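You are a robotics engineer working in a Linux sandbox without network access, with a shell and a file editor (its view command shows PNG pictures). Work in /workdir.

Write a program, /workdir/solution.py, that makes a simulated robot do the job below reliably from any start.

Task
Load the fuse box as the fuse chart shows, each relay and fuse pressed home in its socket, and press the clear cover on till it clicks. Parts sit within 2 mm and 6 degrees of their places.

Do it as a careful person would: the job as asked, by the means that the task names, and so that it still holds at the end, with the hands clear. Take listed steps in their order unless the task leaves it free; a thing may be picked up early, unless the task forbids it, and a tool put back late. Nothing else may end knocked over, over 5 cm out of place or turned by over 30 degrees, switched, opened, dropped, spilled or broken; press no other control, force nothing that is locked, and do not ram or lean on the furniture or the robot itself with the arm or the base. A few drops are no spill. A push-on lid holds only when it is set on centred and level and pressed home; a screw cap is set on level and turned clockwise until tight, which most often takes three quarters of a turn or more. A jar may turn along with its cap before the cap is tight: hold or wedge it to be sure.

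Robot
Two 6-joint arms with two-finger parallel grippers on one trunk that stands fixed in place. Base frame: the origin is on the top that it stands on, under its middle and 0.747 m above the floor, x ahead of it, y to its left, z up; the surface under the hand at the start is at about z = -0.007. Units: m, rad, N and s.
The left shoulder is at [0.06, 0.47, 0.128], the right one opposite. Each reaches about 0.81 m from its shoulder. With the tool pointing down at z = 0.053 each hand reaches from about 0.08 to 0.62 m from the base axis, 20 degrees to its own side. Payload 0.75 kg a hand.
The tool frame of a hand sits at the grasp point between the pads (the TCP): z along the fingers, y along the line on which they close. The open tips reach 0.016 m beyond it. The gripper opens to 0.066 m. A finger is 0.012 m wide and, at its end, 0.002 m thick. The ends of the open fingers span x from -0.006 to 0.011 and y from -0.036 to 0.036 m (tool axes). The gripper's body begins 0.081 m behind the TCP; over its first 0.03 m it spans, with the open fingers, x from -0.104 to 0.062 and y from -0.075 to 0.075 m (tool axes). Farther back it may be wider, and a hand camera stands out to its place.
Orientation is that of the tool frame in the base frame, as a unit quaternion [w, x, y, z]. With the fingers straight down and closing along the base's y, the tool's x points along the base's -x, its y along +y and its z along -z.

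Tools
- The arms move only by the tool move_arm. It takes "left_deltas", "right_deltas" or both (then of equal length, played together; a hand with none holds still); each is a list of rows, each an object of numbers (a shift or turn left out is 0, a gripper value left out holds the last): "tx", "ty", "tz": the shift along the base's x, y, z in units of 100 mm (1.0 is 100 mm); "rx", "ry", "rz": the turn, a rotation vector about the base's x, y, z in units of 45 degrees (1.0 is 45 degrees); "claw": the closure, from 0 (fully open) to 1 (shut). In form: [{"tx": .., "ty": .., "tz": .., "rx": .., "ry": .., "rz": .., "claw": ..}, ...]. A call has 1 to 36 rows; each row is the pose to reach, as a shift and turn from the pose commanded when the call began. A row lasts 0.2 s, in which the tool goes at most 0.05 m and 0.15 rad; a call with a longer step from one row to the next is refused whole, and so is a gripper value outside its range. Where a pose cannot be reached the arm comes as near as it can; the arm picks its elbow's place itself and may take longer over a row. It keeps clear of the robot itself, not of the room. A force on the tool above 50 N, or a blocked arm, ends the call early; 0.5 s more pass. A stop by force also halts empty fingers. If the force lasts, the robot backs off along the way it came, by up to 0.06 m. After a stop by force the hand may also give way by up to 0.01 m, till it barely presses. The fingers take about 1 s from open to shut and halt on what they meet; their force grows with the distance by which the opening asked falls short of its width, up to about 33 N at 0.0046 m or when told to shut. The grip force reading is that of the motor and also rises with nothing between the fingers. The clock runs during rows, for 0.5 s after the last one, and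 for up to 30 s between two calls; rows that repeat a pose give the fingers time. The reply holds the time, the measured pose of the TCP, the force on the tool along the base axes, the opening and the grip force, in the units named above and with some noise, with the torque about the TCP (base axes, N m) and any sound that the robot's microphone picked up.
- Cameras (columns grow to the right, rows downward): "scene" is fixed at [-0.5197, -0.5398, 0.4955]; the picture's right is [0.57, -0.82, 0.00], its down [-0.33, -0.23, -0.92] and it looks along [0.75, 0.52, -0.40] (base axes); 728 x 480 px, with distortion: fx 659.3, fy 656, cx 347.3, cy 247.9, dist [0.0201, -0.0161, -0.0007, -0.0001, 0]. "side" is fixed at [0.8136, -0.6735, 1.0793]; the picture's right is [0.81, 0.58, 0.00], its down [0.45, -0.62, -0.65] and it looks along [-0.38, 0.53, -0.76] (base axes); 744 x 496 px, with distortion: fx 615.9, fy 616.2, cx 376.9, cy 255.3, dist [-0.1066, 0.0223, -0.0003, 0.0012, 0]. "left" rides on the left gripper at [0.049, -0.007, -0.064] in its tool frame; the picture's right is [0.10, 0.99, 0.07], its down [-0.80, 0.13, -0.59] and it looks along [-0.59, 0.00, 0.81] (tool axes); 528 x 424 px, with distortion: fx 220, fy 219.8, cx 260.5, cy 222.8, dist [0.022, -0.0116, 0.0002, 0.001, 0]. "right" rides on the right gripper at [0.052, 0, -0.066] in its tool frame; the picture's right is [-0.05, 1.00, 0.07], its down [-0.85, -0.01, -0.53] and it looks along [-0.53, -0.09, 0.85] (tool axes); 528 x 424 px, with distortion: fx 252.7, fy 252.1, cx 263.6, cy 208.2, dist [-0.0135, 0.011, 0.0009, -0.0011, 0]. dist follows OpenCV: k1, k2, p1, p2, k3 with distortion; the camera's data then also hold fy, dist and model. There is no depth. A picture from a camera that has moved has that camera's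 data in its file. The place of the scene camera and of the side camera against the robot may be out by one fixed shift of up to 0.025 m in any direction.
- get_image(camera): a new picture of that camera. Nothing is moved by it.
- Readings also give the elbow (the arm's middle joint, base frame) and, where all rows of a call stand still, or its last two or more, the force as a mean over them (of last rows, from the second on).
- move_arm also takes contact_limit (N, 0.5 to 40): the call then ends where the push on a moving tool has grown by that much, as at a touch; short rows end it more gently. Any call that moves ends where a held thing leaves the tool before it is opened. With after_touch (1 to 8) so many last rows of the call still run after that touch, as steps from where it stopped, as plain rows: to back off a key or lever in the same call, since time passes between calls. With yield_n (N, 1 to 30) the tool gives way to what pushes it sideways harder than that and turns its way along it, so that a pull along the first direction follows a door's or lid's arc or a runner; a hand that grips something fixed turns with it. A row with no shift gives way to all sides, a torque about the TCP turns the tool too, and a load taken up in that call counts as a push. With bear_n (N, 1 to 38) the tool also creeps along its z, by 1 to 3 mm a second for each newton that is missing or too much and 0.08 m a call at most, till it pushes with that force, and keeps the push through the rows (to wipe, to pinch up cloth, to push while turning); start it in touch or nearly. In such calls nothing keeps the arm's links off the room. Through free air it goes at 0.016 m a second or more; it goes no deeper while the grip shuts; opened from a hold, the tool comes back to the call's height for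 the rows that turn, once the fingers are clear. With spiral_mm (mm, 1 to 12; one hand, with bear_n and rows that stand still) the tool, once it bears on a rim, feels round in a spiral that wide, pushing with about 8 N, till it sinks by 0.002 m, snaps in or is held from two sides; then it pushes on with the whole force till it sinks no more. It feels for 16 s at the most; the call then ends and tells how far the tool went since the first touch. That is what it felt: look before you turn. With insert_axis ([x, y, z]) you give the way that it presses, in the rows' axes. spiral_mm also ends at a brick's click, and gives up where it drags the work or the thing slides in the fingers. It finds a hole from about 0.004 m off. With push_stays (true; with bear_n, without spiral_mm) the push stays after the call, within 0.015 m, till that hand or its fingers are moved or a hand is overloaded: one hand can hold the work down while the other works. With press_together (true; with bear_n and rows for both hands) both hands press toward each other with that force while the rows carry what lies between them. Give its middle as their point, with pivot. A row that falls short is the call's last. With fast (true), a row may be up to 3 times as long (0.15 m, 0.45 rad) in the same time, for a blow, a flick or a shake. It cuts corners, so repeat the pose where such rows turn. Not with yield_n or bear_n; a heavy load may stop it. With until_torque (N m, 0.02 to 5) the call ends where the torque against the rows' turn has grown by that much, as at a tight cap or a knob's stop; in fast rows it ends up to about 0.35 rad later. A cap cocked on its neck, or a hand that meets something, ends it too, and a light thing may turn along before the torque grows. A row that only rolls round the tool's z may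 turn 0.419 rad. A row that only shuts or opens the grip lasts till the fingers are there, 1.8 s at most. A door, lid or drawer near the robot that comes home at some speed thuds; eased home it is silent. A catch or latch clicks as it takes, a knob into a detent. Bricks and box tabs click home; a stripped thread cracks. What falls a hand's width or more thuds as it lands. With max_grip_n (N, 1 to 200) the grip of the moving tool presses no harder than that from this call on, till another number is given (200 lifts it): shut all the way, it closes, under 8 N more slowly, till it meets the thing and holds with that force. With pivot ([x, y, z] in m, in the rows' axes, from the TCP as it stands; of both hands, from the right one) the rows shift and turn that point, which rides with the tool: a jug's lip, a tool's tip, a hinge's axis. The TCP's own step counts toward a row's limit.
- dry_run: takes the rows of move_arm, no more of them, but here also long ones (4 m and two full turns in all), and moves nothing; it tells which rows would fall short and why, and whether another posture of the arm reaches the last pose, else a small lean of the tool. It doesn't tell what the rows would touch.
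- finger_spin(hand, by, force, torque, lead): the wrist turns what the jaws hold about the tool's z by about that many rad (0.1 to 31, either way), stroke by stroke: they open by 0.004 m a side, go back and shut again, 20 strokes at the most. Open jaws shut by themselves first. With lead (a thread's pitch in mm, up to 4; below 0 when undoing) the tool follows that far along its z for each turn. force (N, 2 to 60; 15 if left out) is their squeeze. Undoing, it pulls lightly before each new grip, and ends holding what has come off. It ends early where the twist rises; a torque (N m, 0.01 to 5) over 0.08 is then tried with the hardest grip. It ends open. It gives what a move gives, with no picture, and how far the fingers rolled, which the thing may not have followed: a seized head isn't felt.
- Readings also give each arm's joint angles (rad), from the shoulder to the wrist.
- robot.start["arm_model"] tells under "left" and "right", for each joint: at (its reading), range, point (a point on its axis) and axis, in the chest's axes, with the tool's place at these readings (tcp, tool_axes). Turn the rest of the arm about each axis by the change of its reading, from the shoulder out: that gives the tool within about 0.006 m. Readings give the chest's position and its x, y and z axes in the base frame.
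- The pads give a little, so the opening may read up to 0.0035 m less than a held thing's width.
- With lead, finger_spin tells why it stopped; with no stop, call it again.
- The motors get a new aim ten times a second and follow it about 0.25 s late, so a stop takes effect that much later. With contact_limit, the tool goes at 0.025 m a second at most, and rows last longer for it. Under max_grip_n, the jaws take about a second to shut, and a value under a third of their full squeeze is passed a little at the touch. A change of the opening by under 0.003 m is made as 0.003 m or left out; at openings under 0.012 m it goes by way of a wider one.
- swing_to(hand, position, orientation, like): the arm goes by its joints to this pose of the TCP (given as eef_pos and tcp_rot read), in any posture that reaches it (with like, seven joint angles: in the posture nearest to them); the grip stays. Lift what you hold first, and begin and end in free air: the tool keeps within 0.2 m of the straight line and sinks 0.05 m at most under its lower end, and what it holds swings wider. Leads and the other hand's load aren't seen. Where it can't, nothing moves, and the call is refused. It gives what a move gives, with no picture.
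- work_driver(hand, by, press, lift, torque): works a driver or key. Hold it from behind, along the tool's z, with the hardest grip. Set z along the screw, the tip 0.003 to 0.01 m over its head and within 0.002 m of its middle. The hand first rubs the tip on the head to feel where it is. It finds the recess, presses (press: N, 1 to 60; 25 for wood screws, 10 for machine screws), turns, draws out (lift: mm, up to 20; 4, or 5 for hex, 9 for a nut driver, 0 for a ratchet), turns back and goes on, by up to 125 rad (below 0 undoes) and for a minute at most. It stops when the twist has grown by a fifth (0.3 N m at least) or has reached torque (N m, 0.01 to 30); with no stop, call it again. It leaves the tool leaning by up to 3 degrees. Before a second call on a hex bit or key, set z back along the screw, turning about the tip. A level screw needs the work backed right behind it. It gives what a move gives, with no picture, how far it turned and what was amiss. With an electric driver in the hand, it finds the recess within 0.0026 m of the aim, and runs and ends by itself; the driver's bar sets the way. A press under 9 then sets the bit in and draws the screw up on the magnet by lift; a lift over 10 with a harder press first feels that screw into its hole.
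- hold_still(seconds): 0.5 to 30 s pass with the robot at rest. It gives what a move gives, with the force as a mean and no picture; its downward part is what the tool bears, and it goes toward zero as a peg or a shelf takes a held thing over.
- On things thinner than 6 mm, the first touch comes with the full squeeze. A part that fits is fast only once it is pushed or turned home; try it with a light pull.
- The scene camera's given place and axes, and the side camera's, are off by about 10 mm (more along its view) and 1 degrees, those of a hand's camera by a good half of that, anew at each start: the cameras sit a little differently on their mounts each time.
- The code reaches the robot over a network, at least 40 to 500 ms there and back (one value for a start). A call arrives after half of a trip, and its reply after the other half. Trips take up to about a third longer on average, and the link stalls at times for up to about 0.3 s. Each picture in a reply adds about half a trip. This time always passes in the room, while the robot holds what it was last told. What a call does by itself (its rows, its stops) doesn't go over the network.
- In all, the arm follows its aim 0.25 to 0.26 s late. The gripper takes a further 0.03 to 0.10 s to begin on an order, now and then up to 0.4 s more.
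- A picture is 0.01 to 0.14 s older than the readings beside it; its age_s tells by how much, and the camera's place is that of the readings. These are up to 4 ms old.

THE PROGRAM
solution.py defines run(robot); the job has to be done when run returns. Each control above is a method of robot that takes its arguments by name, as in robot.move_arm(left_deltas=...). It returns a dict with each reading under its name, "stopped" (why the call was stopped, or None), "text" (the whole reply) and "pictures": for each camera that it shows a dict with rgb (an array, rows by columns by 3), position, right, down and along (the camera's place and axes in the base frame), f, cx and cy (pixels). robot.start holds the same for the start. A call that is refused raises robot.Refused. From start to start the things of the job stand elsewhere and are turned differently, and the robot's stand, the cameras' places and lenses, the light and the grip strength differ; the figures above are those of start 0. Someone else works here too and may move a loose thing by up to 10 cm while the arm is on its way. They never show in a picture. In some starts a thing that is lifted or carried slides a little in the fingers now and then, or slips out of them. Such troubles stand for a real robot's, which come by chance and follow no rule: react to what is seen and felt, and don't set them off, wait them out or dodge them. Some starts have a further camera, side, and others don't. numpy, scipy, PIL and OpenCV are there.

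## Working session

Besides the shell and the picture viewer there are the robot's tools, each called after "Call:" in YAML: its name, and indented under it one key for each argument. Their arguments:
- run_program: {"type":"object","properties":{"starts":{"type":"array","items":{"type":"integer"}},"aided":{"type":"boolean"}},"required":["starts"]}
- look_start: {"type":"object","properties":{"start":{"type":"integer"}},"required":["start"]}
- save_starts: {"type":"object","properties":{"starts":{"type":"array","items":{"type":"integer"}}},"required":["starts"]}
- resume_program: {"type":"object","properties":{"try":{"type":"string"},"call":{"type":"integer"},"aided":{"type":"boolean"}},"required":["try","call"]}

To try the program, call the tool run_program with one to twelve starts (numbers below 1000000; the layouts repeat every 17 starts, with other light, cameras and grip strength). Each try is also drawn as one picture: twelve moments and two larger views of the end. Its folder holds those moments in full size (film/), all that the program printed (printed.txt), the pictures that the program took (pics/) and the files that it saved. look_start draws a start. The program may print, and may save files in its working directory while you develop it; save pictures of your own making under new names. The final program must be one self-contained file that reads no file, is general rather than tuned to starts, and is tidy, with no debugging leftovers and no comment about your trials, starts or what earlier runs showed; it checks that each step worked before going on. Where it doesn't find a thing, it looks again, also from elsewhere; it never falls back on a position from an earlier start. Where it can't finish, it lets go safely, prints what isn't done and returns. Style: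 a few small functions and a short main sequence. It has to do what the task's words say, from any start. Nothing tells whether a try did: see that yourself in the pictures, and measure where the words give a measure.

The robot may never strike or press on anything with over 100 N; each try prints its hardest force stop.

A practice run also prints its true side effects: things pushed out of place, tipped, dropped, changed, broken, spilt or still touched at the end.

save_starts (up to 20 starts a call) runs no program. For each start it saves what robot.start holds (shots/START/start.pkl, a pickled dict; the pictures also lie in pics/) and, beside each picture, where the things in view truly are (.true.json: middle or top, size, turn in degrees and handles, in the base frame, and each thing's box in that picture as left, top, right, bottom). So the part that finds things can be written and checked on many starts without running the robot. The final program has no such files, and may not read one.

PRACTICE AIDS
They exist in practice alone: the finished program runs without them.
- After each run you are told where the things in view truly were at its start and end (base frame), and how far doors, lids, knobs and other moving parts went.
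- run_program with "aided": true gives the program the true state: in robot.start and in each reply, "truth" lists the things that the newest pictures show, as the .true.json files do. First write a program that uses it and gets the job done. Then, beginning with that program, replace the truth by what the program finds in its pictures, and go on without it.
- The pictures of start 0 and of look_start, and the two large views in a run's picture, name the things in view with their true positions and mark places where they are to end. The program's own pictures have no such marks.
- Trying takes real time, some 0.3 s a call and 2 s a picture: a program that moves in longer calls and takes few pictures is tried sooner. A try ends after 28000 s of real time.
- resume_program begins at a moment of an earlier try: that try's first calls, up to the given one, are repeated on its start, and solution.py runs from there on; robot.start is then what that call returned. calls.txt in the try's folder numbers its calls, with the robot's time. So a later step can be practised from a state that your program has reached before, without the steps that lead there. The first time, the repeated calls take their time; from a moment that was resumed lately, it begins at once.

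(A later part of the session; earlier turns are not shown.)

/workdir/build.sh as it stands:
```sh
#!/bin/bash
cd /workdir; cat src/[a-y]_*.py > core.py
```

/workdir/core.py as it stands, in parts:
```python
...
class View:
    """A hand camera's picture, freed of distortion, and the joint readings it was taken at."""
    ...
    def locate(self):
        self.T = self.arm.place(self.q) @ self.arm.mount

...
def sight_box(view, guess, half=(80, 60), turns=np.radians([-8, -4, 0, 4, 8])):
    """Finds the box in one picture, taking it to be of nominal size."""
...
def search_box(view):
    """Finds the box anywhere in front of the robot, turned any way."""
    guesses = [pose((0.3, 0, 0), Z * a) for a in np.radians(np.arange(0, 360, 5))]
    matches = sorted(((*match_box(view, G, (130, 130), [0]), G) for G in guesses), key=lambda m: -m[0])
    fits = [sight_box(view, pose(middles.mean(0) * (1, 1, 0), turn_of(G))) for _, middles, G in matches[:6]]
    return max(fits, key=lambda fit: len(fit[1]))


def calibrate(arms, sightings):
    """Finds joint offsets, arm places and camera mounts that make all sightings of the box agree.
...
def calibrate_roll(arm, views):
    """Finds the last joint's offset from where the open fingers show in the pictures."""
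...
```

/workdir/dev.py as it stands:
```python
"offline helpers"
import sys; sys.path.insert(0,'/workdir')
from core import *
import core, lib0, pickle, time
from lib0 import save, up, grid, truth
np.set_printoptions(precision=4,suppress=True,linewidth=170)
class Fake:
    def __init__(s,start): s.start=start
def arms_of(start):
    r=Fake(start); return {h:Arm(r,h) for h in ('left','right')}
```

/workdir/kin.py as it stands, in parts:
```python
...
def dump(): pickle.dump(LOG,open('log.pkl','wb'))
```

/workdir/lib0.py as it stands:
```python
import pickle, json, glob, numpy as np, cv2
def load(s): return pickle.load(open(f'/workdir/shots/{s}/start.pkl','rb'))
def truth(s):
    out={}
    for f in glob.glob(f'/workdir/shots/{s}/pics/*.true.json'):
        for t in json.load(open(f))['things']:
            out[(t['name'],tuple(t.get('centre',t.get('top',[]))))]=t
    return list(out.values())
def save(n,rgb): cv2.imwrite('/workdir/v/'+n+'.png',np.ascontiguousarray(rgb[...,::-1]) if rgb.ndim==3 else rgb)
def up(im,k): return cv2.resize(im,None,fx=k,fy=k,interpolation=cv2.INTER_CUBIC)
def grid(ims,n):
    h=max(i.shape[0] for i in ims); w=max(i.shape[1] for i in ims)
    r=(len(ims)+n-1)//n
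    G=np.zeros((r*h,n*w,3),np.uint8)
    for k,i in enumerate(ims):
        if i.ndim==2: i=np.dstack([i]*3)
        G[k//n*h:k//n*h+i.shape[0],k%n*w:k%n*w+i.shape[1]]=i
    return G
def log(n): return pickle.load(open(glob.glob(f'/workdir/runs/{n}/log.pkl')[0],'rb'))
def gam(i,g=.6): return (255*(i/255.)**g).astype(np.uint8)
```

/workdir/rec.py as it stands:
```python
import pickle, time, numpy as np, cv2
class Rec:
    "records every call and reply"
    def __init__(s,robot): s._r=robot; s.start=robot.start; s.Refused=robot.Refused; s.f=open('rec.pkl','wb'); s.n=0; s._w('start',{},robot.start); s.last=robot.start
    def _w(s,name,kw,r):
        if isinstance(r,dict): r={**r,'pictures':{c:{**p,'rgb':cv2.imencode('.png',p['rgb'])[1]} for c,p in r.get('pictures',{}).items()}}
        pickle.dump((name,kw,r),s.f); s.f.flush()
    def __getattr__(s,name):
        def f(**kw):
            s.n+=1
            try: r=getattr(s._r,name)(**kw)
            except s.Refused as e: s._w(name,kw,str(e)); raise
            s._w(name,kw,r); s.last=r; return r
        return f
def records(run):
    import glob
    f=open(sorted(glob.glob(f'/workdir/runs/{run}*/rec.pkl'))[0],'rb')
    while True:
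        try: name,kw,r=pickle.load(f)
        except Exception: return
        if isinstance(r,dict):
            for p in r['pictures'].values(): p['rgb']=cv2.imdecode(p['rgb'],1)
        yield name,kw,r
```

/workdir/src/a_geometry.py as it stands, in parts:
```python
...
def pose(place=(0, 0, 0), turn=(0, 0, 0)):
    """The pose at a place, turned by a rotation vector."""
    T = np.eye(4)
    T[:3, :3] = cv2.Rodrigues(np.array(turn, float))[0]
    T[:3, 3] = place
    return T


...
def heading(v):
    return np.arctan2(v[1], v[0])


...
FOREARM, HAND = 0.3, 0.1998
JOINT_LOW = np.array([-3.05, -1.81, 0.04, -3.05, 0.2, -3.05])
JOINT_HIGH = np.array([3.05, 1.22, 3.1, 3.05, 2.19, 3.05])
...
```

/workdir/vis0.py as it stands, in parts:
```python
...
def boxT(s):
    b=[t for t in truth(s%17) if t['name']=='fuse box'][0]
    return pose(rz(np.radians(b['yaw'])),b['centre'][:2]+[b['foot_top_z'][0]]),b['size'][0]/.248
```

Call:
run_program:
  starts: [1,2,4,5,6,7,8,9,11,12,13,15]
  aided: true

```text
start 1: the program ran to its end; ended at 103 s after 77 calls; force stops 0; side effects: none; picture: runs/008_start1/film.png
truly, at the start (base frame, m): fuse box middle [0.269, -0.03, 0.017], turned -81.0 degrees; power relay middle [0.187, 0.103, 0.007], turned -59.0 degrees; micro relay middle [0.441, 0.146, 0.004], turned -162.0 degrees; power relay middle [0.234, 0.338, 0.01], turned -141.0 degrees; micro relay middle [0.348, 0.209, 0.013], turned 120.0 degrees; power relay middle [0.454, 0.009, 0.007], turned 43.0 degrees; large blade fuse middle [0.317, 0.334, 0.01], turned -30.0 degrees; large blade fuse middle [0.221, 0.184, 0.01], turned -81.0 degrees; large blade fuse middle [0.186, 0.25, 0.005], turned -98.0 degrees; large blade fuse middle [0.317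, 0.132, 0.01], turned 128.0 degrees; large blade fuse middle [0.414, 0.247, 0.001], turned 26.0 degrees; small blade fuse middle [0.077, -0.335, -0.001], turned -101.0 degrees; small blade fuse middle [0.24, -0.357, 0.009], turned 2.0 degrees; small blade fuse middle [0.313, -0.272, -0.001], turned 9.0 degrees; small blade fuse middle [0.37, -0.054, -0.001], turned -162.0 degrees; small blade fuse middle [0.261, -0.191, -0.001], turned -51.0 degrees
truly, at the end (base frame, m): fuse box middle [0.269, -0.03, 0.017], turned -81.0 degrees; power relay middle [0.187, 0.103, 0.007], turned -59.0 degrees; micro relay middle [0.441, 0.146, 0.004], turned -162.0 degrees; power relay middle [0.234, 0.338, 0.01], turned -141.0 degrees; micro relay middle [0.348, 0.209, 0.013], turned 120.0 degrees; power relay middle [0.454, 0.009, 0.007], turned 43.0 degrees; large blade fuse middle [0.317, 0.334, 0.01], turned -30.0 degrees; large blade fuse middle [0.221, 0.184, 0.01], turned -81.0 degrees; large blade fuse middle [0.186, 0.25, 0.005], turned -98.0 degrees; large blade fuse middle [0.317, 0.132, 0.01], turned 128.0 degrees; large blade fuse middle [0.414, 0.247, 0.001], turned 26.0 degrees; small blade fuse middle [0.077, -0.335, -0.001], turned -101.0 degrees; small blade fuse middle [0.24, -0.357, 0.009], turned 2.0 degrees; small blade fuse middle [0.313, -0.272, -0.001], turned 9.0 degrees; small blade fuse middle [0.37, -0.054, -0.001], turned -162.0 degrees; small blade fuse middle [0.261, -0.191, -0.001], turned -51.0 degrees
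639

start 2: the program crashed; ended at 111 s after 71 calls; force stops 0; side effects: none; picture: runs/008_start2/film.png
truly, at the start (base frame, m): fuse box middle [0.304, 0.022, 0.016], turned -86.0 degrees; power relay middle [0.454, 0.32, 0.006], turned 6.0 degrees; micro relay middle [0.313, 0.425, 0.003], turned -100.0 degrees; power relay middle [0.272, 0.321, 0.015], turned 155.0 degrees; micro relay middle [0.403, 0.44, 0.003], turned 27.0 degrees; power relay middle [0.43, 0.098, 0.006], turned -96.0 degrees; large blade fuse middle [0.442, 0.032, 0.0], turned 70.0 degrees; large blade fuse middle [0.238, 0.2, 0.0], turned 68.0 degrees; large blade fuse middle [0.532, 0.304, 0.0], turned 135.0 degrees; large blade fuse middle [0.215, 0.267, 0.0], turned 109.0 degrees; large blade fuse middle [0.525, 0.053, 0.0], turned -121.0 degrees; small blade fuse middle [0.127, -0.29, -0.002], turned 41.0 degrees; small blade fuse middle [0.172, -0.152, -0.002], turned -128.0 degrees; small blade fuse middle [0.47, -0.036, -0.002], turned 152.0 degrees; small blade fuse middle [0.519, 0.107, -0.002], turned -75.0 degrees; small blade fuse middle [0.166, 0.063, -0.002], turned -89.0 degrees
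truly, at the end (base frame, m): fuse box middle [0.304, 0.022, 0.016], turned -86.0 degrees; power relay middle [0.454, 0.32, 0.006], turned 6.0 degrees; micro relay middle [0.313, 0.425, 0.003], turned -100.0 degrees; power relay middle [0.272, 0.321, 0.015], turned 155.0 degrees; micro relay middle [0.403, 0.44, 0.003], turned 27.0 degrees; power relay middle [0.43, 0.098, 0.006], turned -96.0 degrees; large blade fuse middle [0.442, 0.032, 0.0], turned 70.0 degrees; large blade fuse middle [0.238, 0.2, 0.0], turned 68.0 degrees; large blade fuse middle [0.532, 0.304, 0.0], turned 135.0 degrees; large blade fuse middle [0.215, 0.267, 0.0], turned 109.0 degrees; large blade fuse middle [0.525, 0.053, 0.0], turned -121.0 degrees; small blade fuse middle [0.127, -0.29, -0.002], turned 41.0 degrees; small blade fuse middle [0.172, -0.152, -0.002], turned -128.0 degrees; small blade fuse middle [0.47, -0.036, -0.002], turned 152.0 degrees; small blade fuse middle [0.519, 0.107, -0.002], turned -75.0 degrees; small blade fuse middle [0.166, 0.063, -0.002], turned -89.0 degrees
623
Traceback (most recent call last):
  File "solution.py", line 21, in run
    for T in cal(a,box[:3,3]+Z*.04): a.go(T); a.look()
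                                     ~~~~^^^
  File "/workdir/core.py", line 178, in go
    self.play(path[1:] + path[-1:], width)
    ~~~~~~~~~^^^^^^^^^^^^^^^^^^^^^^^^^^^^^
  File "/workdir/core.py", line 157, in play
    raise Trouble(f"the {self.name} arm was stopped: {self.reply['stopped'] or self.reply['text']}")
core.Trouble: the right arm was stopped: time: 110.8
left_eef_pos: [0.2697, 0.4713, 0.207]
left_tcp_rot: [0.015, -0.001, 1.0, -0.003]
left_contact_force: [4.6, -0.7, 3.7]
left_wrist_torque: [-0.04, 0.04, 0.11]
left_gripper_width: 0.066
left_gripper_force: 0.0
left_joint angles: [-0.012, -0.513, 0.0, 2.124, 0.005, 1.504, -0.012]
left_elbow: [-0.0362, 0.469, 0.4192]
right_eef_pos: [0.3129, 0.0009, 0.1829]
right_tcp_rot: [0.038, 0.861, -0.508, -0.006]
right_contact_force: [-3.5, -5.6, 0.9]
right_wrist_torque: [0.1, 0.01, -0.08]
right_gripper_width: 0.066
right_gripper_force: 0.1
right_joint angles: [1.073, 0.915, 0.0, 0.251, 0.016, 2.051, -0.997]
right_elbow: [0.191, -0.229, 0.264]
right hand out of reach, approached as far as the arm can: row 6 (row 6: the arm is stretched; short by 0.007 m and 0.052 rad)
right joints allow a turn about the tool's z of: [4.014, -1.92]
chest position: [-0.0001, 0.0, 0.128]
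chest axes: [[1.0, 0.0, 0.0], [0.0, 1.0, 0.0], [0.0, 0.0, 1.0]]

start 4: the program crashed; ended at 38 s after 26 calls; force stops 0; side effects: none; picture: runs/008_start4/film.png
truly, at the start (base frame, m): fuse box middle [0.37, -0.041, 0.013], turned -9.0 degrees; power relay middle [0.418, 0.155, 0.002], turned 93.0 degrees; micro relay middle [0.14, 0.267, 0.009], turned -11.0 degrees; power relay middle [0.385, 0.25, 0.002], turned -27.0 degrees; micro relay middle [0.359, 0.123, -0.002], turned -62.0 degrees; power relay middle [0.171, -0.121, 0.002], turned 52.0 degrees; large blade fuse middle [0.274, 0.377, -0.005], turned 13.0 degrees; large blade fuse middle [0.185, 0.022, -0.005], turned 38.0 degrees; large blade fuse middle [0.048, 0.112, -0.005], turned -53.0 degrees; large blade fuse middle [0.308, 0.081, -0.005], turned 130.0 degrees; large blade fuse middle [0.238, -0.167, -0.005], turned 1.0 degrees; small blade fuse middle [0.144, -0.05, -0.007], turned -11.0 degrees; small blade fuse middle [0.451, -0.167, -0.007], turned 123.0 degrees; small blade fuse middle [0.326, -0.479, -0.007], turned 94.0 degrees; small blade fuse middle [0.173, -0.184, -0.007], turned -96.0 degrees; small blade fuse middle [0.122, -0.287, -0.007], turned 113.0 degrees
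truly, at the end (base frame, m): fuse box middle [0.37, -0.041, 0.013], turned -9.0 degrees; power relay middle [0.418, 0.155, 0.002], turned 93.0 degrees; micro relay middle [0.14, 0.267, 0.009], turned -11.0 degrees; power relay middle [0.385, 0.25, 0.002], turned -27.0 degrees; micro relay middle [0.359, 0.123, -0.002], turned -62.0 degrees; power relay middle [0.171, -0.121, 0.002], turned 52.0 degrees; large blade fuse middle [0.274, 0.377, -0.005], turned 13.0 degrees; large blade fuse middle [0.185, 0.022, -0.005], turned 38.0 degrees; large blade fuse middle [0.048, 0.112, -0.005], turned -53.0 degrees; large blade fuse middle [0.308, 0.081, -0.005], turned 130.0 degrees; large blade fuse middle [0.238, -0.167, -0.005], turned 1.0 degrees; small blade fuse middle [0.144, -0.05, -0.007], turned -11.0 degrees; small blade fuse middle [0.451, -0.167, -0.007], turned 123.0 degrees; small blade fuse middle [0.326, -0.479, -0.007], turned 94.0 degrees; small blade fuse middle [0.173, -0.184, -0.007], turned -96.0 degrees; small blade fuse middle [0.122, -0.287, -0.007], turned 113.0 degrees
619
Traceback (most recent call last):
  File "solution.py", line 21, in run
    for T in cal(a,box[:3,3]+Z*.04): a.go(T); a.look()
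                                     ~~~~^^^
  File "/workdir/core.py", line 178, in go
    self.play(path[1:] + path[-1:], width)
    ~~~~~~~~~^^^^^^^^^^^^^^^^^^^^^^^^^^^^^
  File "/workdir/core.py", line 157, in play
    raise Trouble(f"the {self.name} arm was stopped: {self.reply['stopped'] or self.reply['text']}")
core.Trouble: the left arm was stopped: time: 38.2
left_eef_pos: [0.3794, 0.0043, 0.2175]
left_tcp_rot: [0.076, 0.816, 0.556, -0.14]
left_contact_force: [-0.2, 1.1, 0.9]
left_wrist_torque: [-0.05, -0.14, -0.06]
left_gripper_width: 0.066
left_gripper_force: 0.2
left_joint angles: [0.866, 0.874, 0.0, 0.239, 0.311, 1.887, -0.96]
left_elbow: [0.2339, 0.2661, 0.2749]
left hand out of reach, approached as far as the arm can: row 9 (row 9: the arm is stretched; short by 0.01 m and 0.07 rad)
right_eef_pos: [0.269, -0.4716, 0.2102]
right_tcp_rot: [0.012, -0.002, 1.0, 0.008]
right_contact_force: [4.4, 1.3, 3.0]
right_wrist_torque: [-0.07, 0.07, -0.09]
right_gripper_width: 0.066
right_gripper_force: 0.1
right_joint angles: [-0.023, -0.515, 0.0, 2.114, 0.016, 1.518, -0.028]
right_elbow: [-0.036, -0.468, 0.4191]
left joints allow a turn about the tool's z of: [2.094, -4.014]
chest position: [0.0001, 0.0001, 0.1281]
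chest axes: [[1.0, 0.0, 0.0], [0.0, 1.0, 0.0], [0.0, 0.0, 1.0]]

start 5: the program ran to its end; ended at 103 s after 77 calls; force stops 0; side effects: none; picture: runs/008_start5/film.png
truly, at the start (base frame, m): fuse box middle [0.275, -0.009, 0.019], turned -84.0 degrees; power relay middle [0.384, 0.055, 0.009], turned -81.0 degrees; micro relay middle [0.437, -0.262, 0.028], turned 97.0 degrees; power relay middle [0.145, 0.099, 0.009], turned -155.0 degrees; micro relay middle [0.383, 0.104, 0.006], turned -46.0 degrees; power relay middle [0.224, 0.433, 0.009], turned -56.0 degrees; large blade fuse middle [0.444, 0.289, 0.003], turned 90.0 degrees; large blade fuse middle [0.396, -0.247, 0.013], turned -84.0 degrees; large blade fuse middle [0.397, 0.462, 0.003], turned -55.0 degrees; large blade fuse middle [0.071, 0.227, 0.003], turned -123.0 degrees; large blade fuse middle [0.293, 0.414, 0.003], turned -105.0 degrees; small blade fuse middle [0.269, -0.345, 0.002], turned 122.0 degrees; small blade fuse middle [0.164, -0.263, 0.011], turned 125.0 degrees; small blade fuse middle [0.368, 0.003, 0.002], turned -137.0 degrees; small blade fuse middle [0.265, -0.166, 0.002], turned -28.0 degrees; small blade fuse middle [0.395, -0.43, 0.002], turned 162.0 degrees
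truly, at the end (base frame, m): fuse box middle [0.275, -0.009, 0.019], turned -84.0 degrees; power relay middle [0.384, 0.055, 0.009], turned -81.0 degrees; micro relay middle [0.437, -0.262, 0.028], turned 97.0 degrees; power relay middle [0.145, 0.099, 0.009], turned -155.0 degrees; micro relay middle [0.383, 0.104, 0.006], turned -46.0 degrees; power relay middle [0.224, 0.433, 0.009], turned -56.0 degrees; large blade fuse middle [0.444, 0.289, 0.003], turned 90.0 degrees; large blade fuse middle [0.396, -0.247, 0.013], turned -84.0 degrees; large blade fuse middle [0.397, 0.462, 0.003], turned -55.0 degrees; large blade fuse middle [0.071, 0.227, 0.003], turned -123.0 degrees; large blade fuse middle [0.293, 0.414, 0.003], turned -105.0 degrees; small blade fuse middle [0.269, -0.345, 0.002], turned 122.0 degrees; small blade fuse middle [0.164, -0.263, 0.011], turned 125.0 degrees; small blade fuse middle [0.368, 0.003, 0.002], turned -137.0 degrees; small blade fuse middle [0.265, -0.166, 0.002], turned -28.0 degrees; small blade fuse middle [0.395, -0.43, 0.002], turned 162.0 degrees
502

start 6: the program ran to its end; ended at 120 s after 77 calls; force stops 0; side effects: none; picture: runs/008_start6/film.png
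truly, at the start (base frame, m): fuse box middle [0.3, -0.012, 0.021], turned -87.0 degrees; power relay middle [0.266, 0.354, 0.021], turned -1.0 degrees; micro relay middle [0.434, 0.222, 0.008], turned 133.0 degrees; power relay middle [0.166, 0.228, 0.011], turned 39.0 degrees; micro relay middle [0.322, 0.161, 0.018], turned -95.0 degrees; power relay middle [0.212, 0.379, 0.011], turned -173.0 degrees; large blade fuse middle [0.357, 0.339, 0.014], turned 159.0 degrees; large blade fuse middle [0.354, 0.436, 0.004], turned 163.0 degrees; large blade fuse middle [0.107, 0.263, 0.004], turned 164.0 degrees; large blade fuse middle [0.37, 0.156, 0.014], turned -19.0 degrees; large blade fuse middle [0.222, 0.186, 0.014], turned 155.0 degrees; small blade fuse middle [0.375, -0.44, 0.003], turned -125.0 degrees; small blade fuse middle [0.173, -0.044, 0.003], turned 147.0 degrees; small blade fuse middle [0.091, -0.041, 0.003], turned 120.0 degrees; small blade fuse middle [0.447, -0.133, 0.003], turned 26.0 degrees; small blade fuse middle [0.279, -0.278, 0.012], turned -126.0 degrees
truly, at the end (base frame, m): fuse box middle [0.3, -0.012, 0.021], turned -87.0 degrees; power relay middle [0.266, 0.354, 0.021], turned -1.0 degrees; micro relay middle [0.434, 0.222, 0.008], turned 133.0 degrees; power relay middle [0.166, 0.228, 0.011], turned 39.0 degrees; micro relay middle [0.322, 0.161, 0.018], turned -95.0 degrees; power relay middle [0.212, 0.379, 0.011], turned -173.0 degrees; large blade fuse middle [0.357, 0.339, 0.014], turned 159.0 degrees; large blade fuse middle [0.354, 0.436, 0.004], turned 163.0 degrees; large blade fuse middle [0.107, 0.263, 0.004], turned 164.0 degrees; large blade fuse middle [0.37, 0.156, 0.014], turned -19.0 degrees; large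 blade fuse middle [0.222, 0.186, 0.014], turned 155.0 degrees; small blade fuse middle [0.375, -0.44, 0.003], turned -125.0 degrees; small blade fuse middle [0.173, -0.044, 0.003], turned 147.0 degrees; small blade fuse middle [0.091, -0.041, 0.003], turned 120.0 degrees; small blade fuse middle [0.447, -0.133, 0.003], turned 26.0 degrees; small blade fuse middle [0.279, -0.278, 0.012], turned -126.0 degrees
621

start 7: the program crashed; ended at 89 s after 73 calls; force stops 0; side effects: none; picture: runs/008_start7/film.png
truly, at the start (base frame, m): fuse box middle [0.307, 0.024, 0.021], turned -84.0 degrees; power relay middle [0.248, 0.441, 0.01], turned 55.0 degrees; micro relay middle [0.459, 0.063, 0.007], turned 122.0 degrees; power relay middle [0.153, 0.346, 0.01], turned -64.0 degrees; micro relay middle [0.506, 0.021, 0.007], turned -147.0 degrees; power relay middle [0.205, 0.233, 0.017], turned -103.0 degrees; large blade fuse middle [0.27, 0.277, 0.02], turned 90.0 degrees; large blade fuse middle [0.46, 0.193, 0.004], turned 147.0 degrees; large blade fuse middle [0.157, 0.195, 0.004], turned 105.0 degrees; large blade fuse middle [0.399, 0.303, 0.004], turned -61.0 degrees; large blade fuse middle [0.182, 0.065, 0.004], turned 78.0 degrees; small blade fuse middle [0.506, -0.065, 0.002], turned 87.0 degrees; small blade fuse middle [0.172, -0.194, 0.002], turned 154.0 degrees; small blade fuse middle [0.402, 0.062, 0.002], turned 179.0 degrees; small blade fuse middle [0.16, -0.049, 0.002], turned 14.0 degrees; small blade fuse middle [0.246, -0.224, 0.012], turned 180.0 degrees
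truly, at the end (base frame, m): fuse box middle [0.307, 0.024, 0.021], turned -84.0 degrees; power relay middle [0.248, 0.441, 0.01], turned 55.0 degrees; micro relay middle [0.459, 0.063, 0.007], turned 122.0 degrees; power relay middle [0.153, 0.346, 0.01], turned -64.0 degrees; micro relay middle [0.506, 0.021, 0.007], turned -147.0 degrees; power relay middle [0.205, 0.233, 0.017], turned -103.0 degrees; large blade fuse middle [0.27, 0.277, 0.02], turned 90.0 degrees; large blade fuse middle [0.46, 0.193, 0.004], turned 147.0 degrees; large blade fuse middle [0.157, 0.195, 0.004], turned 105.0 degrees; large blade fuse middle [0.399, 0.303, 0.004], turned -61.0 degrees; large blade fuse middle [0.182, 0.065, 0.004], turned 78.0 degrees; small blade fuse middle [0.506, -0.065, 0.002], turned 87.0 degrees; small blade fuse middle [0.172, -0.194, 0.002], turned 154.0 degrees; small blade fuse middle [0.402, 0.062, 0.002], turned 179.0 degrees; small blade fuse middle [0.16, -0.049, 0.002], turned 14.0 degrees; small blade fuse middle [0.246, -0.224, 0.012], turned 180.0 degrees
657
Traceback (most recent call last):
  File "solution.py", line 21, in run
    for T in cal(a,box[:3,3]+Z*.04): a.go(T); a.look()
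                                     ~~~~^^^
  File "/workdir/core.py", line 178, in go
    self.play(path[1:] + path[-1:], width)
    ~~~~~~~~~^^^^^^^^^^^^^^^^^^^^^^^^^^^^^
  File "/workdir/core.py", line 157, in play
    raise Trouble(f"the {self.name} arm was stopped: {self.reply['stopped'] or self.reply['text']}")
core.Trouble: the right arm was stopped: time: 88.5
left_eef_pos: [0.2674, 0.4727, 0.2111]
left_tcp_rot: [0.011, -0.001, 1.0, -0.008]
left_contact_force: [4.2, -0.8, 2.7]
left_wrist_torque: [-0.04, -0.02, 0.09]
left_gripper_width: 0.066
left_gripper_force: 0.1
left_joint angles: [-0.028, -0.517, 0.0, 2.114, 0.016, 1.525, -0.03]
left_elbow: [-0.037, 0.4672, 0.418]
right_eef_pos: [0.2663, 0.054, 0.1722]
right_tcp_rot: [-0.025, 0.919, -0.366, 0.148]
right_contact_force: [0.0, 0.0, -4.0]
right_wrist_torque: [0.11, 0.05, -0.02]
right_gripper_width: 0.066
right_gripper_force: 0.0
right_joint angles: [1.302, 0.913, 0.0, 0.325, -0.316, 1.874, -1.183]
right_elbow: [0.1331, -0.2058, 0.264]
right hand out of reach, approached as far as the arm can: row 1 (row 1: joint 3 at its end (1 is at the shoulder); short by 0.007 m and 0.035 rad)
right joints allow a turn about the tool's z of: [4.189, -1.745]
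chest position: [-0.0001, -0.0001, 0.128]
chest axes: [[1.0, 0.0, 0.0], [0.0, 1.0, 0.0], [0.0, 0.0, 1.0]]

start 8: the program ran to its end; ended at 109 s after 77 calls; force stops 0; side effects: none; picture: runs/008_start8/film.png
truly, at the start (base frame, m): fuse box middle [0.309, 0.024, 0.02], turned -93.0 degrees; power relay middle [0.458, 0.352, 0.009], turned 20.0 degrees; micro relay middle [0.335, 0.194, 0.016], turned 93.0 degrees; power relay middle [0.482, 0.142, 0.009], turned -82.0 degrees; micro relay middle [0.412, 0.125, 0.005], turned -144.0 degrees; power relay middle [0.479, -0.083, 0.009], turned -167.0 degrees; large blade fuse middle [0.236, 0.212, 0.012], turned 144.0 degrees; large blade fuse middle [0.135, 0.214, 0.002], turned 118.0 degrees; large blade fuse middle [0.465, 0.224, 0.002], turned 176.0 degrees; large blade fuse middle [0.415, 0.472, 0.002], turned 119.0 degrees; large blade fuse middle [0.456, 0.0, 0.002], turned 123.0 degrees; small blade fuse middle [0.164, -0.296, 0.0], turned 21.0 degrees; small blade fuse middle [0.447, -0.147, 0.0], turned 122.0 degrees; small blade fuse middle [0.403, 0.009, 0.0], turned -118.0 degrees; small blade fuse middle [0.429, -0.08, 0.0], turned -47.0 degrees; small blade fuse middle [0.217, -0.125, 0.006], turned 41.0 degrees
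truly, at the end (base frame, m): fuse box middle [0.309, 0.024, 0.02], turned -93.0 degrees; power relay middle [0.458, 0.352, 0.009], turned 20.0 degrees; micro relay middle [0.335, 0.194, 0.016], turned 93.0 degrees; power relay middle [0.482, 0.142, 0.009], turned -82.0 degrees; micro relay middle [0.412, 0.125, 0.005], turned -144.0 degrees; power relay middle [0.479, -0.083, 0.009], turned -167.0 degrees; large blade fuse middle [0.236, 0.212, 0.012], turned 144.0 degrees; large blade fuse middle [0.135, 0.214, 0.002], turned 118.0 degrees; large blade fuse middle [0.465, 0.224, 0.002], turned 176.0 degrees; large blade fuse middle [0.415, 0.472, 0.002], turned 119.0 degrees; large blade fuse middle [0.456, 0.0, 0.002], turned 123.0 degrees; small blade fuse middle [0.164, -0.296, 0.0], turned 21.0 degrees; small blade fuse middle [0.447, -0.147, 0.0], turned 122.0 degrees; small blade fuse middle [0.403, 0.009, 0.0], turned -118.0 degrees; small blade fuse middle [0.429, -0.08, 0.0], turned -47.0 degrees; small blade fuse middle [0.217, -0.125, 0.006], turned 41.0 degrees
620

start 9: the program ran to its end; ended at 99 s after 77 calls; force stops 0; side effects: none; picture: runs/008_start9/film.png
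truly, at the start (base frame, m): fuse box middle [0.368, 0.018, 0.013], turned 87.0 degrees; power relay middle [0.232, 0.227, 0.003], turned 30.0 degrees; micro relay middle [0.483, 0.222, 0.0], turned 69.0 degrees; power relay middle [0.388, 0.396, 0.006], turned 176.0 degrees; micro relay middle [0.416, 0.368, 0.009], turned -94.0 degrees; power relay middle [0.449, 0.219, 0.008], turned -157.0 degrees; large blade fuse middle [0.519, 0.094, -0.003], turned 107.0 degrees; large blade fuse middle [0.271, 0.395, 0.003], turned -16.0 degrees; large blade fuse middle [0.183, 0.031, -0.003], turned -112.0 degrees; large blade fuse middle [0.165, 0.35, -0.003], turned 26.0 degrees; large blade fuse middle [0.161, -0.021, -0.003], turned 158.0 degrees; small blade fuse middle [0.492, -0.03, -0.005], turned -118.0 degrees; small blade fuse middle [0.173, -0.122, -0.005], turned 175.0 degrees; small blade fuse middle [0.562, -0.053, -0.005], turned 94.0 degrees; small blade fuse middle [0.339, -0.412, -0.005], turned -71.0 degrees; small blade fuse middle [0.107, -0.221, 0.004], turned -42.0 degrees
truly, at the end (base frame, m): fuse box middle [0.368, 0.018, 0.013], turned 87.0 degrees; power relay middle [0.232, 0.227, 0.003], turned 30.0 degrees; micro relay middle [0.483, 0.222, 0.0], turned 69.0 degrees; power relay middle [0.388, 0.396, 0.006], turned 176.0 degrees; micro relay middle [0.416, 0.368, 0.009], turned -94.0 degrees; power relay middle [0.449, 0.219, 0.008], turned -157.0 degrees; large blade fuse middle [0.519, 0.094, -0.003], turned 107.0 degrees; large blade fuse middle [0.271, 0.395, 0.003], turned -16.0 degrees; large blade fuse middle [0.183, 0.031, -0.003], turned -112.0 degrees; large blade fuse middle [0.165, 0.35, -0.003], turned 26.0 degrees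; large blade fuse middle [0.161, -0.021, -0.003], turned 158.0 degrees; small blade fuse middle [0.492, -0.03, -0.005], turned -118.0 degrees; small blade fuse middle [0.173, -0.122, -0.005], turned 175.0 degrees; small blade fuse middle [0.562, -0.053, -0.005], turned 94.0 degrees; small blade fuse middle [0.339, -0.412, -0.005], turned -71.0 degrees; small blade fuse middle [0.107, -0.221, 0.004], turned -42.0 degrees
635

start 11: the program ran to its end; ended at 97 s after 77 calls; force stops 0; side effects: none; picture: runs/008_start11/film.png
truly, at the start (base frame, m): fuse box middle [0.383, -0.031, 0.021], turned 179.0 degrees; power relay middle [0.456, 0.389, 0.01], turned 147.0 degrees; micro relay middle [0.496, 0.197, 0.006], turned -154.0 degrees; power relay middle [0.206, 0.242, 0.01], turned 86.0 degrees; micro relay middle [0.371, 0.09, 0.006], turned -72.0 degrees; power relay middle [0.293, 0.458, 0.01], turned 170.0 degrees; large blade fuse middle [0.434, 0.114, 0.003], turned -150.0 degrees; large blade fuse middle [0.407, 0.19, 0.013], turned 85.0 degrees; large blade fuse middle [0.282, 0.143, 0.003], turned -143.0 degrees; large blade fuse middle [0.504, 0.083, 0.003], turned -94.0 degrees; large blade fuse middle [0.174, 0.1, 0.003], turned -31.0 degrees; small blade fuse middle [0.093, -0.227, 0.001], turned -94.0 degrees; small blade fuse middle [0.521, -0.185, 0.001], turned 101.0 degrees; small blade fuse middle [0.238, -0.28, 0.011], turned 56.0 degrees; small blade fuse middle [0.207, -0.031, 0.001], turned 66.0 degrees; small blade fuse middle [0.285, -0.414, 0.001], turned 31.0 degrees
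truly, at the end (base frame, m): fuse box middle [0.383, -0.031, 0.021], turned 179.0 degrees; power relay middle [0.456, 0.389, 0.01], turned 147.0 degrees; micro relay middle [0.496, 0.197, 0.006], turned -154.0 degrees; power relay middle [0.206, 0.242, 0.01], turned 86.0 degrees; micro relay middle [0.371, 0.09, 0.006], turned -72.0 degrees; power relay middle [0.293, 0.458, 0.01], turned 170.0 degrees; large blade fuse middle [0.434, 0.114, 0.003], turned -150.0 degrees; large blade fuse middle [0.407, 0.19, 0.013], turned 85.0 degrees; large blade fuse middle [0.282, 0.143, 0.003], turned -143.0 degrees; large blade fuse middle [0.504, 0.083, 0.003], turned -94.0 degrees; large blade fuse middle [0.174, 0.1, 0.003], turned -31.0 degrees; small blade fuse middle [0.093, -0.227, 0.001], turned -94.0 degrees; small blade fuse middle [0.521, -0.185, 0.001], turned 101.0 degrees; small blade fuse middle [0.238, -0.28, 0.011], turned 56.0 degrees; small blade fuse middle [0.207, -0.031, 0.001], turned 66.0 degrees; small blade fuse middle [0.285, -0.414, 0.001], turned 31.0 degrees
616

start 12: the program crashed; ended at 98 s after 75 calls; force stops 0; side effects: none; picture: runs/008_start12/film.png
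truly, at the start (base frame, m): fuse box middle [0.243, 0.087, 0.02], turned -92.0 degrees; power relay middle [0.485, 0.404, 0.009], turned -163.0 degrees; micro relay middle [0.475, 0.32, 0.006], turned 39.0 degrees; power relay middle [0.219, 0.286, 0.009], turned -22.0 degrees; micro relay middle [0.503, 0.221, 0.006], turned -118.0 degrees; power relay middle [0.41, 0.466, 0.009], turned 22.0 degrees; large blade fuse middle [0.509, 0.127, 0.002], turned -159.0 degrees; large blade fuse middle [0.389, 0.334, 0.018], turned -120.0 degrees; large blade fuse middle [0.295, 0.427, 0.012], turned 86.0 degrees; large blade fuse middle [0.308, 0.309, 0.026], turned 176.0 degrees; large blade fuse middle [0.178, 0.281, 0.002], turned 70.0 degrees; small blade fuse middle [0.519, 0.014, 0.001], turned -1.0 degrees; small blade fuse middle [0.485, -0.195, 0.001], turned 21.0 degrees; small blade fuse middle [0.238, -0.2, 0.011], turned -149.0 degrees; small blade fuse middle [0.388, 0.044, 0.001], turned -104.0 degrees; small blade fuse middle [0.451, 0.021, 0.001], turned -123.0 degrees
truly, at the end (base frame, m): fuse box middle [0.243, 0.087, 0.02], turned -92.0 degrees; power relay middle [0.485, 0.404, 0.009], turned -163.0 degrees; micro relay middle [0.475, 0.32, 0.006], turned 39.0 degrees; power relay middle [0.219, 0.286, 0.009], turned -22.0 degrees; micro relay middle [0.503, 0.221, 0.006], turned -118.0 degrees; power relay middle [0.41, 0.466, 0.009], turned 22.0 degrees; large blade fuse middle [0.509, 0.127, 0.002], turned -159.0 degrees; large blade fuse middle [0.389, 0.334, 0.018], turned -120.0 degrees; large blade fuse middle [0.295, 0.427, 0.012], turned 86.0 degrees; large blade fuse middle [0.308, 0.309, 0.026], turned 176.0 degrees; large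 blade fuse middle [0.178, 0.281, 0.002], turned 70.0 degrees; small blade fuse middle [0.519, 0.014, 0.001], turned -1.0 degrees; small blade fuse middle [0.485, -0.195, 0.001], turned 21.0 degrees; small blade fuse middle [0.238, -0.2, 0.011], turned -149.0 degrees; small blade fuse middle [0.388, 0.044, 0.001], turned -104.0 degrees; small blade fuse middle [0.451, 0.021, 0.001], turned -123.0 degrees
647
Traceback (most recent call last):
  File "solution.py", line 21, in run
    for T in cal(a,box[:3,3]+Z*.04): a.go(T); a.look()
                                     ~~~~^^^
  File "/workdir/core.py", line 178, in go
    self.play(path[1:] + path[-1:], width)
    ~~~~~~~~~^^^^^^^^^^^^^^^^^^^^^^^^^^^^^
  File "/workdir/core.py", line 157, in play
    raise Trouble(f"the {self.name} arm was stopped: {self.reply['stopped'] or self.reply['text']}")
core.Trouble: the right arm was stopped: time: 98.4
left_eef_pos: [0.2682, 0.4704, 0.208]
left_tcp_rot: [0.011, 0.0, 1.0, -0.003]
left_contact_force: [3.5, -1.5, 3.1]
left_wrist_torque: [0.0, 0.04, 0.1]
left_gripper_width: 0.0661
left_gripper_force: 0.1
left_joint angles: [-0.009, -0.515, 0.0, 2.121, 0.007, 1.513, -0.01]
left_elbow: [-0.036, 0.469, 0.4179]
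right_eef_pos: [0.2081, 0.067, 0.2296]
right_tcp_rot: [-0.03, 0.962, 0.253, 0.1]
right_contact_force: [-1.9, -7.9, -3.2]
right_wrist_torque: [0.04, -0.01, -0.08]
right_gripper_width: 0.0661
right_gripper_force: 0.0
right_joint angles: [1.356, 0.822, 0.0, 0.278, -0.159, 1.892, -2.361]
right_elbow: [0.1159, -0.2161, 0.289]
right hand out of reach, approached as far as the arm can: row 7 (row 7: the arm is stretched; short by 0.006 m and 0.052 rad)
right joints allow a turn about the tool's z of: [5.411, -0.698]
chest position: [-0.0002, 0.0, 0.128]
chest axes: [[1.0, 0.0, 0.0], [0.0, 1.0, 0.0], [0.0, 0.0, 1.0]]

start 13: the program crashed; ended at 8 s after 6 calls; force stops 0; side effects: none; picture: runs/008_start13/film.png
truly, at the start (base frame, m): fuse box middle [0.245, -0.053, 0.017], turned -174.0 degrees; power relay middle [0.253, 0.107, 0.006], turned 19.0 degrees; micro relay middle [0.176, 0.044, 0.003], turned -170.0 degrees; power relay middle [0.367, 0.158, 0.006], turned 87.0 degrees; micro relay middle [0.161, 0.108, 0.013], turned -127.0 degrees; power relay middle [0.446, 0.059, 0.006], turned -105.0 degrees; large blade fuse middle [0.257, 0.247, 0.0], turned -101.0 degrees; large blade fuse middle [0.309, 0.342, 0.0], turned 97.0 degrees; large blade fuse middle [0.381, 0.044, 0.0], turned 97.0 degrees; large blade fuse middle [0.132, 0.175, 0.014], turned 111.0 degrees; large blade fuse middle [0.236, 0.309, 0.0], turned -75.0 degrees; small blade fuse middle [0.434, -0.047, -0.002], turned -175.0 degrees; small blade fuse middle [0.394, -0.048, -0.002], turned 168.0 degrees; small blade fuse middle [0.206, -0.345, -0.002], turned -156.0 degrees; small blade fuse middle [0.289, -0.298, 0.008], turned 21.0 degrees; small blade fuse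 middle [0.281, -0.175, -0.002], turned 75.0 degrees
truly, at the end (base frame, m): fuse box middle [0.245, -0.053, 0.017], turned -174.0 degrees; power relay middle [0.253, 0.107, 0.006], turned 19.0 degrees; micro relay middle [0.176, 0.044, 0.003], turned -170.0 degrees; power relay middle [0.367, 0.158, 0.006], turned 87.0 degrees; micro relay middle [0.161, 0.108, 0.013], turned -127.0 degrees; power relay middle [0.446, 0.059, 0.006], turned -105.0 degrees; large blade fuse middle [0.257, 0.247, 0.0], turned -101.0 degrees; large blade fuse middle [0.309, 0.342, 0.0], turned 97.0 degrees; large blade fuse middle [0.381, 0.044, 0.0], turned 97.0 degrees; large blade fuse middle [0.132, 0.175, 0.014], turned 111.0 degrees; large blade fuse middle [0.236, 0.309, 0.0], turned -75.0 degrees; small blade fuse middle [0.434, -0.047, -0.002], turned -175.0 degrees; small blade fuse middle [0.394, -0.048, -0.002], turned 168.0 degrees; small blade fuse middle [0.206, -0.345, -0.002], turned -156.0 degrees; small blade fuse middle [0.289, -0.298, 0.008], turned 21.0 degrees; small blade fuse middle [0.281, -0.175, -0.002], turned 75.0 degrees
Traceback (most recent call last):
  File "solution.py", line 18, in run
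    for T in survey(a): a.go(T); V.append(a.look())
                        ~~~~^^^
  File "/workdir/core.py", line 178, in go
    self.play(path[1:] + path[-1:], width)
    ~~~~~~~~~^^^^^^^^^^^^^^^^^^^^^^^^^^^^^
  File "/workdir/core.py", line 157, in play
    raise Trouble(f"the {self.name} arm was stopped: {self.reply['stopped'] or self.reply['text']}")
core.Trouble: the left arm was stopped: time: 8.2
left_eef_pos: [0.3738, 0.0537, 0.2031]
left_tcp_rot: [-0.062, 0.456, 0.887, -0.02]
left_contact_force: [-3.5, 3.5, -0.4]
left_wrist_torque: [0.1, -0.05, 0.06]
left_gripper_width: 0.066
left_gripper_force: 0.2
left_joint angles: [0.892, 0.885, 0.0, 0.241, 0.099, 2.114, -0.012]
left_elbow: [0.229, 0.2599, 0.2719]
left hand out of reach, approached as far as the arm can: row 2 (row 2: the arm is stretched; short by 0.014 m and 0.035 rad)
right_eef_pos: [0.2713, -0.4702, 0.2101]
right_tcp_rot: [0.012, -0.003, 1.0, 0.008]
right_contact_force: [5.3, 1.3, 3.6]
right_wrist_torque: [-0.05, 0.11, -0.09]
right_gripper_width: 0.066
right_gripper_force: 0.1
right_joint angles: [-0.016, -0.508, 0.0, 2.108, 0.016, 1.515, -0.023]
right_elbow: [-0.034, -0.468, 0.419]
left joints allow a turn about the tool's z of: [2.967, -2.967]
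chest position: [0.0001, 0.0, 0.1279]
chest axes: [[1.0, 0.0, 0.0], [0.0, 1.0, 0.0], [0.0, 0.0, 1.0]]

start 15: the program ran to its end; ended at 130 s after 77 calls; force stops 0; side effects: none; picture: runs/008_start15/film.png
truly, at the start (base frame, m): fuse box middle [0.222, -0.09, 0.019], turned -176.0 degrees; power relay middle [0.383, 0.087, 0.008], turned 179.0 degrees; micro relay middle [0.046, 0.268, 0.015], turned 97.0 degrees; power relay middle [0.328, 0.275, 0.008], turned 16.0 degrees; micro relay middle [0.2, 0.231, 0.015], turned 16.0 degrees; power relay middle [0.055, 0.16, 0.018], turned -85.0 degrees; large blade fuse middle [0.228, 0.148, 0.005], turned 79.0 degrees; large blade fuse middle [0.221, 0.369, 0.002], turned -91.0 degrees; large blade fuse middle [0.093, 0.243, 0.019], turned -82.0 degrees; large blade fuse middle [0.247, 0.26, 0.002], turned 50.0 degrees; large blade fuse middle [0.094, 0.019, 0.002], turned 26.0 degrees; small blade fuse middle [0.295, -0.286, 0.0], turned -25.0 degrees; small blade fuse middle [0.402, -0.095, 0.0], turned -85.0 degrees; small blade fuse middle [0.225, -0.398, 0.01], turned -6.0 degrees; small blade fuse middle [0.406, 0.012, 0.0], turned 179.0 degrees; small blade fuse middle [0.28, -0.417, 0.0], turned -145.0 degrees
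truly, at the end (base frame, m): fuse box middle [0.222, -0.09, 0.019], turned -176.0 degrees; power relay middle [0.383, 0.087, 0.008], turned 179.0 degrees; micro relay middle [0.046, 0.268, 0.015], turned 97.0 degrees; power relay middle [0.328, 0.275, 0.008], turned 16.0 degrees; micro relay middle [0.2, 0.231, 0.015], turned 16.0 degrees; power relay middle [0.055, 0.16, 0.018], turned -85.0 degrees; large blade fuse middle [0.228, 0.148, 0.005], turned 79.0 degrees; large blade fuse middle [0.221, 0.369, 0.002], turned -91.0 degrees; large blade fuse middle [0.093, 0.243, 0.019], turned -82.0 degrees; large blade fuse middle [0.247, 0.26, 0.002], turned 50.0 degrees; large blade fuse middle [0.094, 0.019, 0.002], turned 26.0 degrees; small blade fuse middle [0.295, -0.286, 0.0], turned -25.0 degrees; small blade fuse middle [0.402, -0.095, 0.0], turned -85.0 degrees; small blade fuse middle [0.225, -0.398, 0.01], turned -6.0 degrees; small blade fuse middle [0.406, 0.012, 0.0], turned 179.0 degrees; small blade fuse middle [0.28, -0.417, 0.0], turned -145.0 degrees
495
```

```bash
cd /workdir && sed -i 's/JOINT_LOW = np.array(\[-3.05, -1.81, 0.04,/JOINT_LOW = np.array([-3.05, -1.81, 0.42,/' src/a_geometry.py && ./build.sh && cat >> dev.py <<'E'
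from rec import records
def replay(run):
    "arms, views, truth of a recorded run"
    V=[]; tr={}
    for name,kw,r in records(run):
        if name=='start': A=arms_of(r); st=r
        if not isinstance(r,dict): continue
        if name=='get_image':
            if kw['camera'] in A: V.append(View(A[kw['camera']],r['pictures'][kw['camera']]))
        elif 'left_eef_pos' in r:
            for a in A.values(): a.reply=r
    return A,V
E
cat > t.py <<'E'
from dev import *
for st in (1,2,5,6,7,8,9,11,12,15):
    A,V=replay('008_start%d/'%st+'../008_start%d'%st if 0 else '008_start%d'%st)
    B,pts=search_box(V[9])
    B=pose(B[:3,3]*(1,1,0),Z*heading(B[:,0])); S=[]
    for i,v in enumerate(V):
        T,pts=sight_box(v,B); print(len(pts),end=' ')
        if len(pts)>300: S.append((v,T,inv(v.T)@T,pts))
    B,s=calibrate(list(A.values()),S); print(st,B[:3,3],round(s*248,1),truth(st)[0]['size'][0],truth(st)[0]['centre'],truth(st)[0]['foot_top_z'])
    for a in A.values(): calibrate_roll(a,[v for v in V if v.arm is a])
    for v in V: v.locate()
    pickle.dump((A,V,S,B,s),open('/tmp/s%d.pkl'%st,'wb'))
E
OMP_NUM_THREADS=1 python t.py
```

```text
381 539 352 0 47 607 144 0 0 637 590 643 538 544 594 613 629 633 609 516 568 0 0 84 626 46 0 0 495 631 627 578 593 534 546 644 633 calibration rms 0.6592451167314394 26
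1 [ 0.2701 -0.0321 -0.0039] 232.4 0.232 [0.269, -0.03, 0.017] [-0.003, 0.038]
roll [-0.2426  0.4825 -0.9114] 2.4682477569871697
roll [ 0.3838 -0.0855  0.1669] 2.865707886426089
406 605 320 32 76 532 0 0 0 618 611 616 501 551 576 596 617 600 612 314 519 323 47 51 569 223 30 0 415 625 590 610 617 568 calibration rms 0.4344399915247379 24
2 [ 0.2985  0.0262 -0.0031] 233.9 0.234 [0.304, 0.022, 0.016] [-0.004, 0.037]
roll [-0.4358 -0.2145 -0.67  ] 3.6406032891238205
roll [-0.3241  0.472   0.1428] 2.781686086389502
406 532 45 0 87 564 20 0 0 495 465 448 444 463 479 527 577 597 526 490 587 214 0 278 529 103 0 0 569 609 556 572 609 573 539 589 579 calibration rms 0.17958206764031473 25
5 [ 0.2773 -0.0086 -0.0013] 230.3 0.23 [0.275, -0.009, 0.019] [-0.001, 0.04]
roll [-0.4256  0.1148  0.2664] 1.1058434857774933
roll [0.4885 0.1253 0.056 ] -2.7696003864823253
199 621 226 74 417 528 170 0 0 624 465 518 389 445 489 519 505 616 493 368 583 154 0 232 494 147 0 0 498 629 597 577 608 561 583 622 634 calibration rms 0.18035010571429166 25
6 [ 0.2984 -0.0135 -0.0003] 246.2 0.246 [0.3, -0.012, 0.021] [0.0, 0.043]
roll [-2.2302 -1.4328  3.1791] 1.8797792178912442
roll [ 0.1746 -0.0668 -0.5285] 0.7473636250379527
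443 608 303 264 199 533 78 47 0 656 581 606 509 573 576 600 632 653 583 298 546 258 0 230 563 0 0 0 498 611 592 526 556 499 506 calibration rms 0.24446615099925223 23
7 [0.3092 0.0219 0.0006] 242.6 0.242 [0.307, 0.024, 0.021] [0.0, 0.042]
roll [-0.182   0.1062 -1.0918] 2.2903390055923243
roll [-0.3616  0.7323 -4.8534] -2.204410195759996
293 591 184 140 305 493 30 0 0 619 484 534 432 500 538 519 505 603 468 326 515 229 0 77 492 35 0 0 517 600 593 469 521 448 501 603 604 calibration rms 0.1990611105687588 25
8 [ 0.3102  0.0247 -0.0029] 267.2 0.267 [0.309, 0.024, 0.02] [-0.003, 0.044]
roll [-3.9476 -0.6908  2.5405] -1.0865041779203402
roll [-0.0339  0.326  -1.1941] -1.376447365064418
485 632 582 553 496 222 168 47 0 634 635 634 636 594 573 571 640 642 633 103 596 533 195 374 456 43 26 0 425 546 500 514 506 489 538 622 550 calibration rms 0.2806952221976186 28
9 [ 0.3655  0.019  -0.0067] 239.0 0.238 [0.368, 0.018, 0.013] [-0.008, 0.034]
roll [-0.7574  0.7439 -0.2026] 3.1268098538598403
roll [-0.3848 -2.1777 -2.5752] -5.653159652726167
36 582 507 245 400 331 38 0 0 615 470 563 550 551 574 528 503 625 607 260 545 498 383 542 173 257 147 0 588 522 599 611 560 520 600 484 570 calibration rms 0.29736743661766146 27
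11 [ 0.3798 -0.0293 -0.0011] 253.2 0.253 [0.383, -0.031, 0.021] [-0.002, 0.043]
roll [-2.8744 -0.7584 -1.6506] 0.7221585333290232
roll [-1.46   -0.7013 -4.5828] -2.0830067561285825
564 551 0 25 408 561 42 93 0 646 615 623 514 634 609 644 639 652 622 550 374 74 0 65 645 58 0 0 567 644 628 517 518 480 450 632 calibration rms 1.6822321322266358 25
12 [ 0.245   0.0904 -0.0027] 248.3 0.248 [0.243, 0.087, 0.02] [-0.002, 0.041]
roll [ 0.2218 -0.3238  0.0643] 2.628376482014816
roll [-0.415  -0.4375 -0.1995] -1.5353613904479844
506 478 178 0 54 588 0 0 0 491 582 614 653 641 618 637 633 654 648 636 471 0 0 532 570 122 0 0 618 601 616 629 542 633 593 589 649 calibration rms 0.26567513162954637 26
15 [ 0.2255 -0.0918 -0.0019] 240.6 0.241 [0.222, -0.09, 0.019] [-0.002, 0.04]
roll [-0.5903 -0.1072 -0.6711] -2.2032963188158554
roll [0.3177 1.086  0.5703] 3.294187065214693
```

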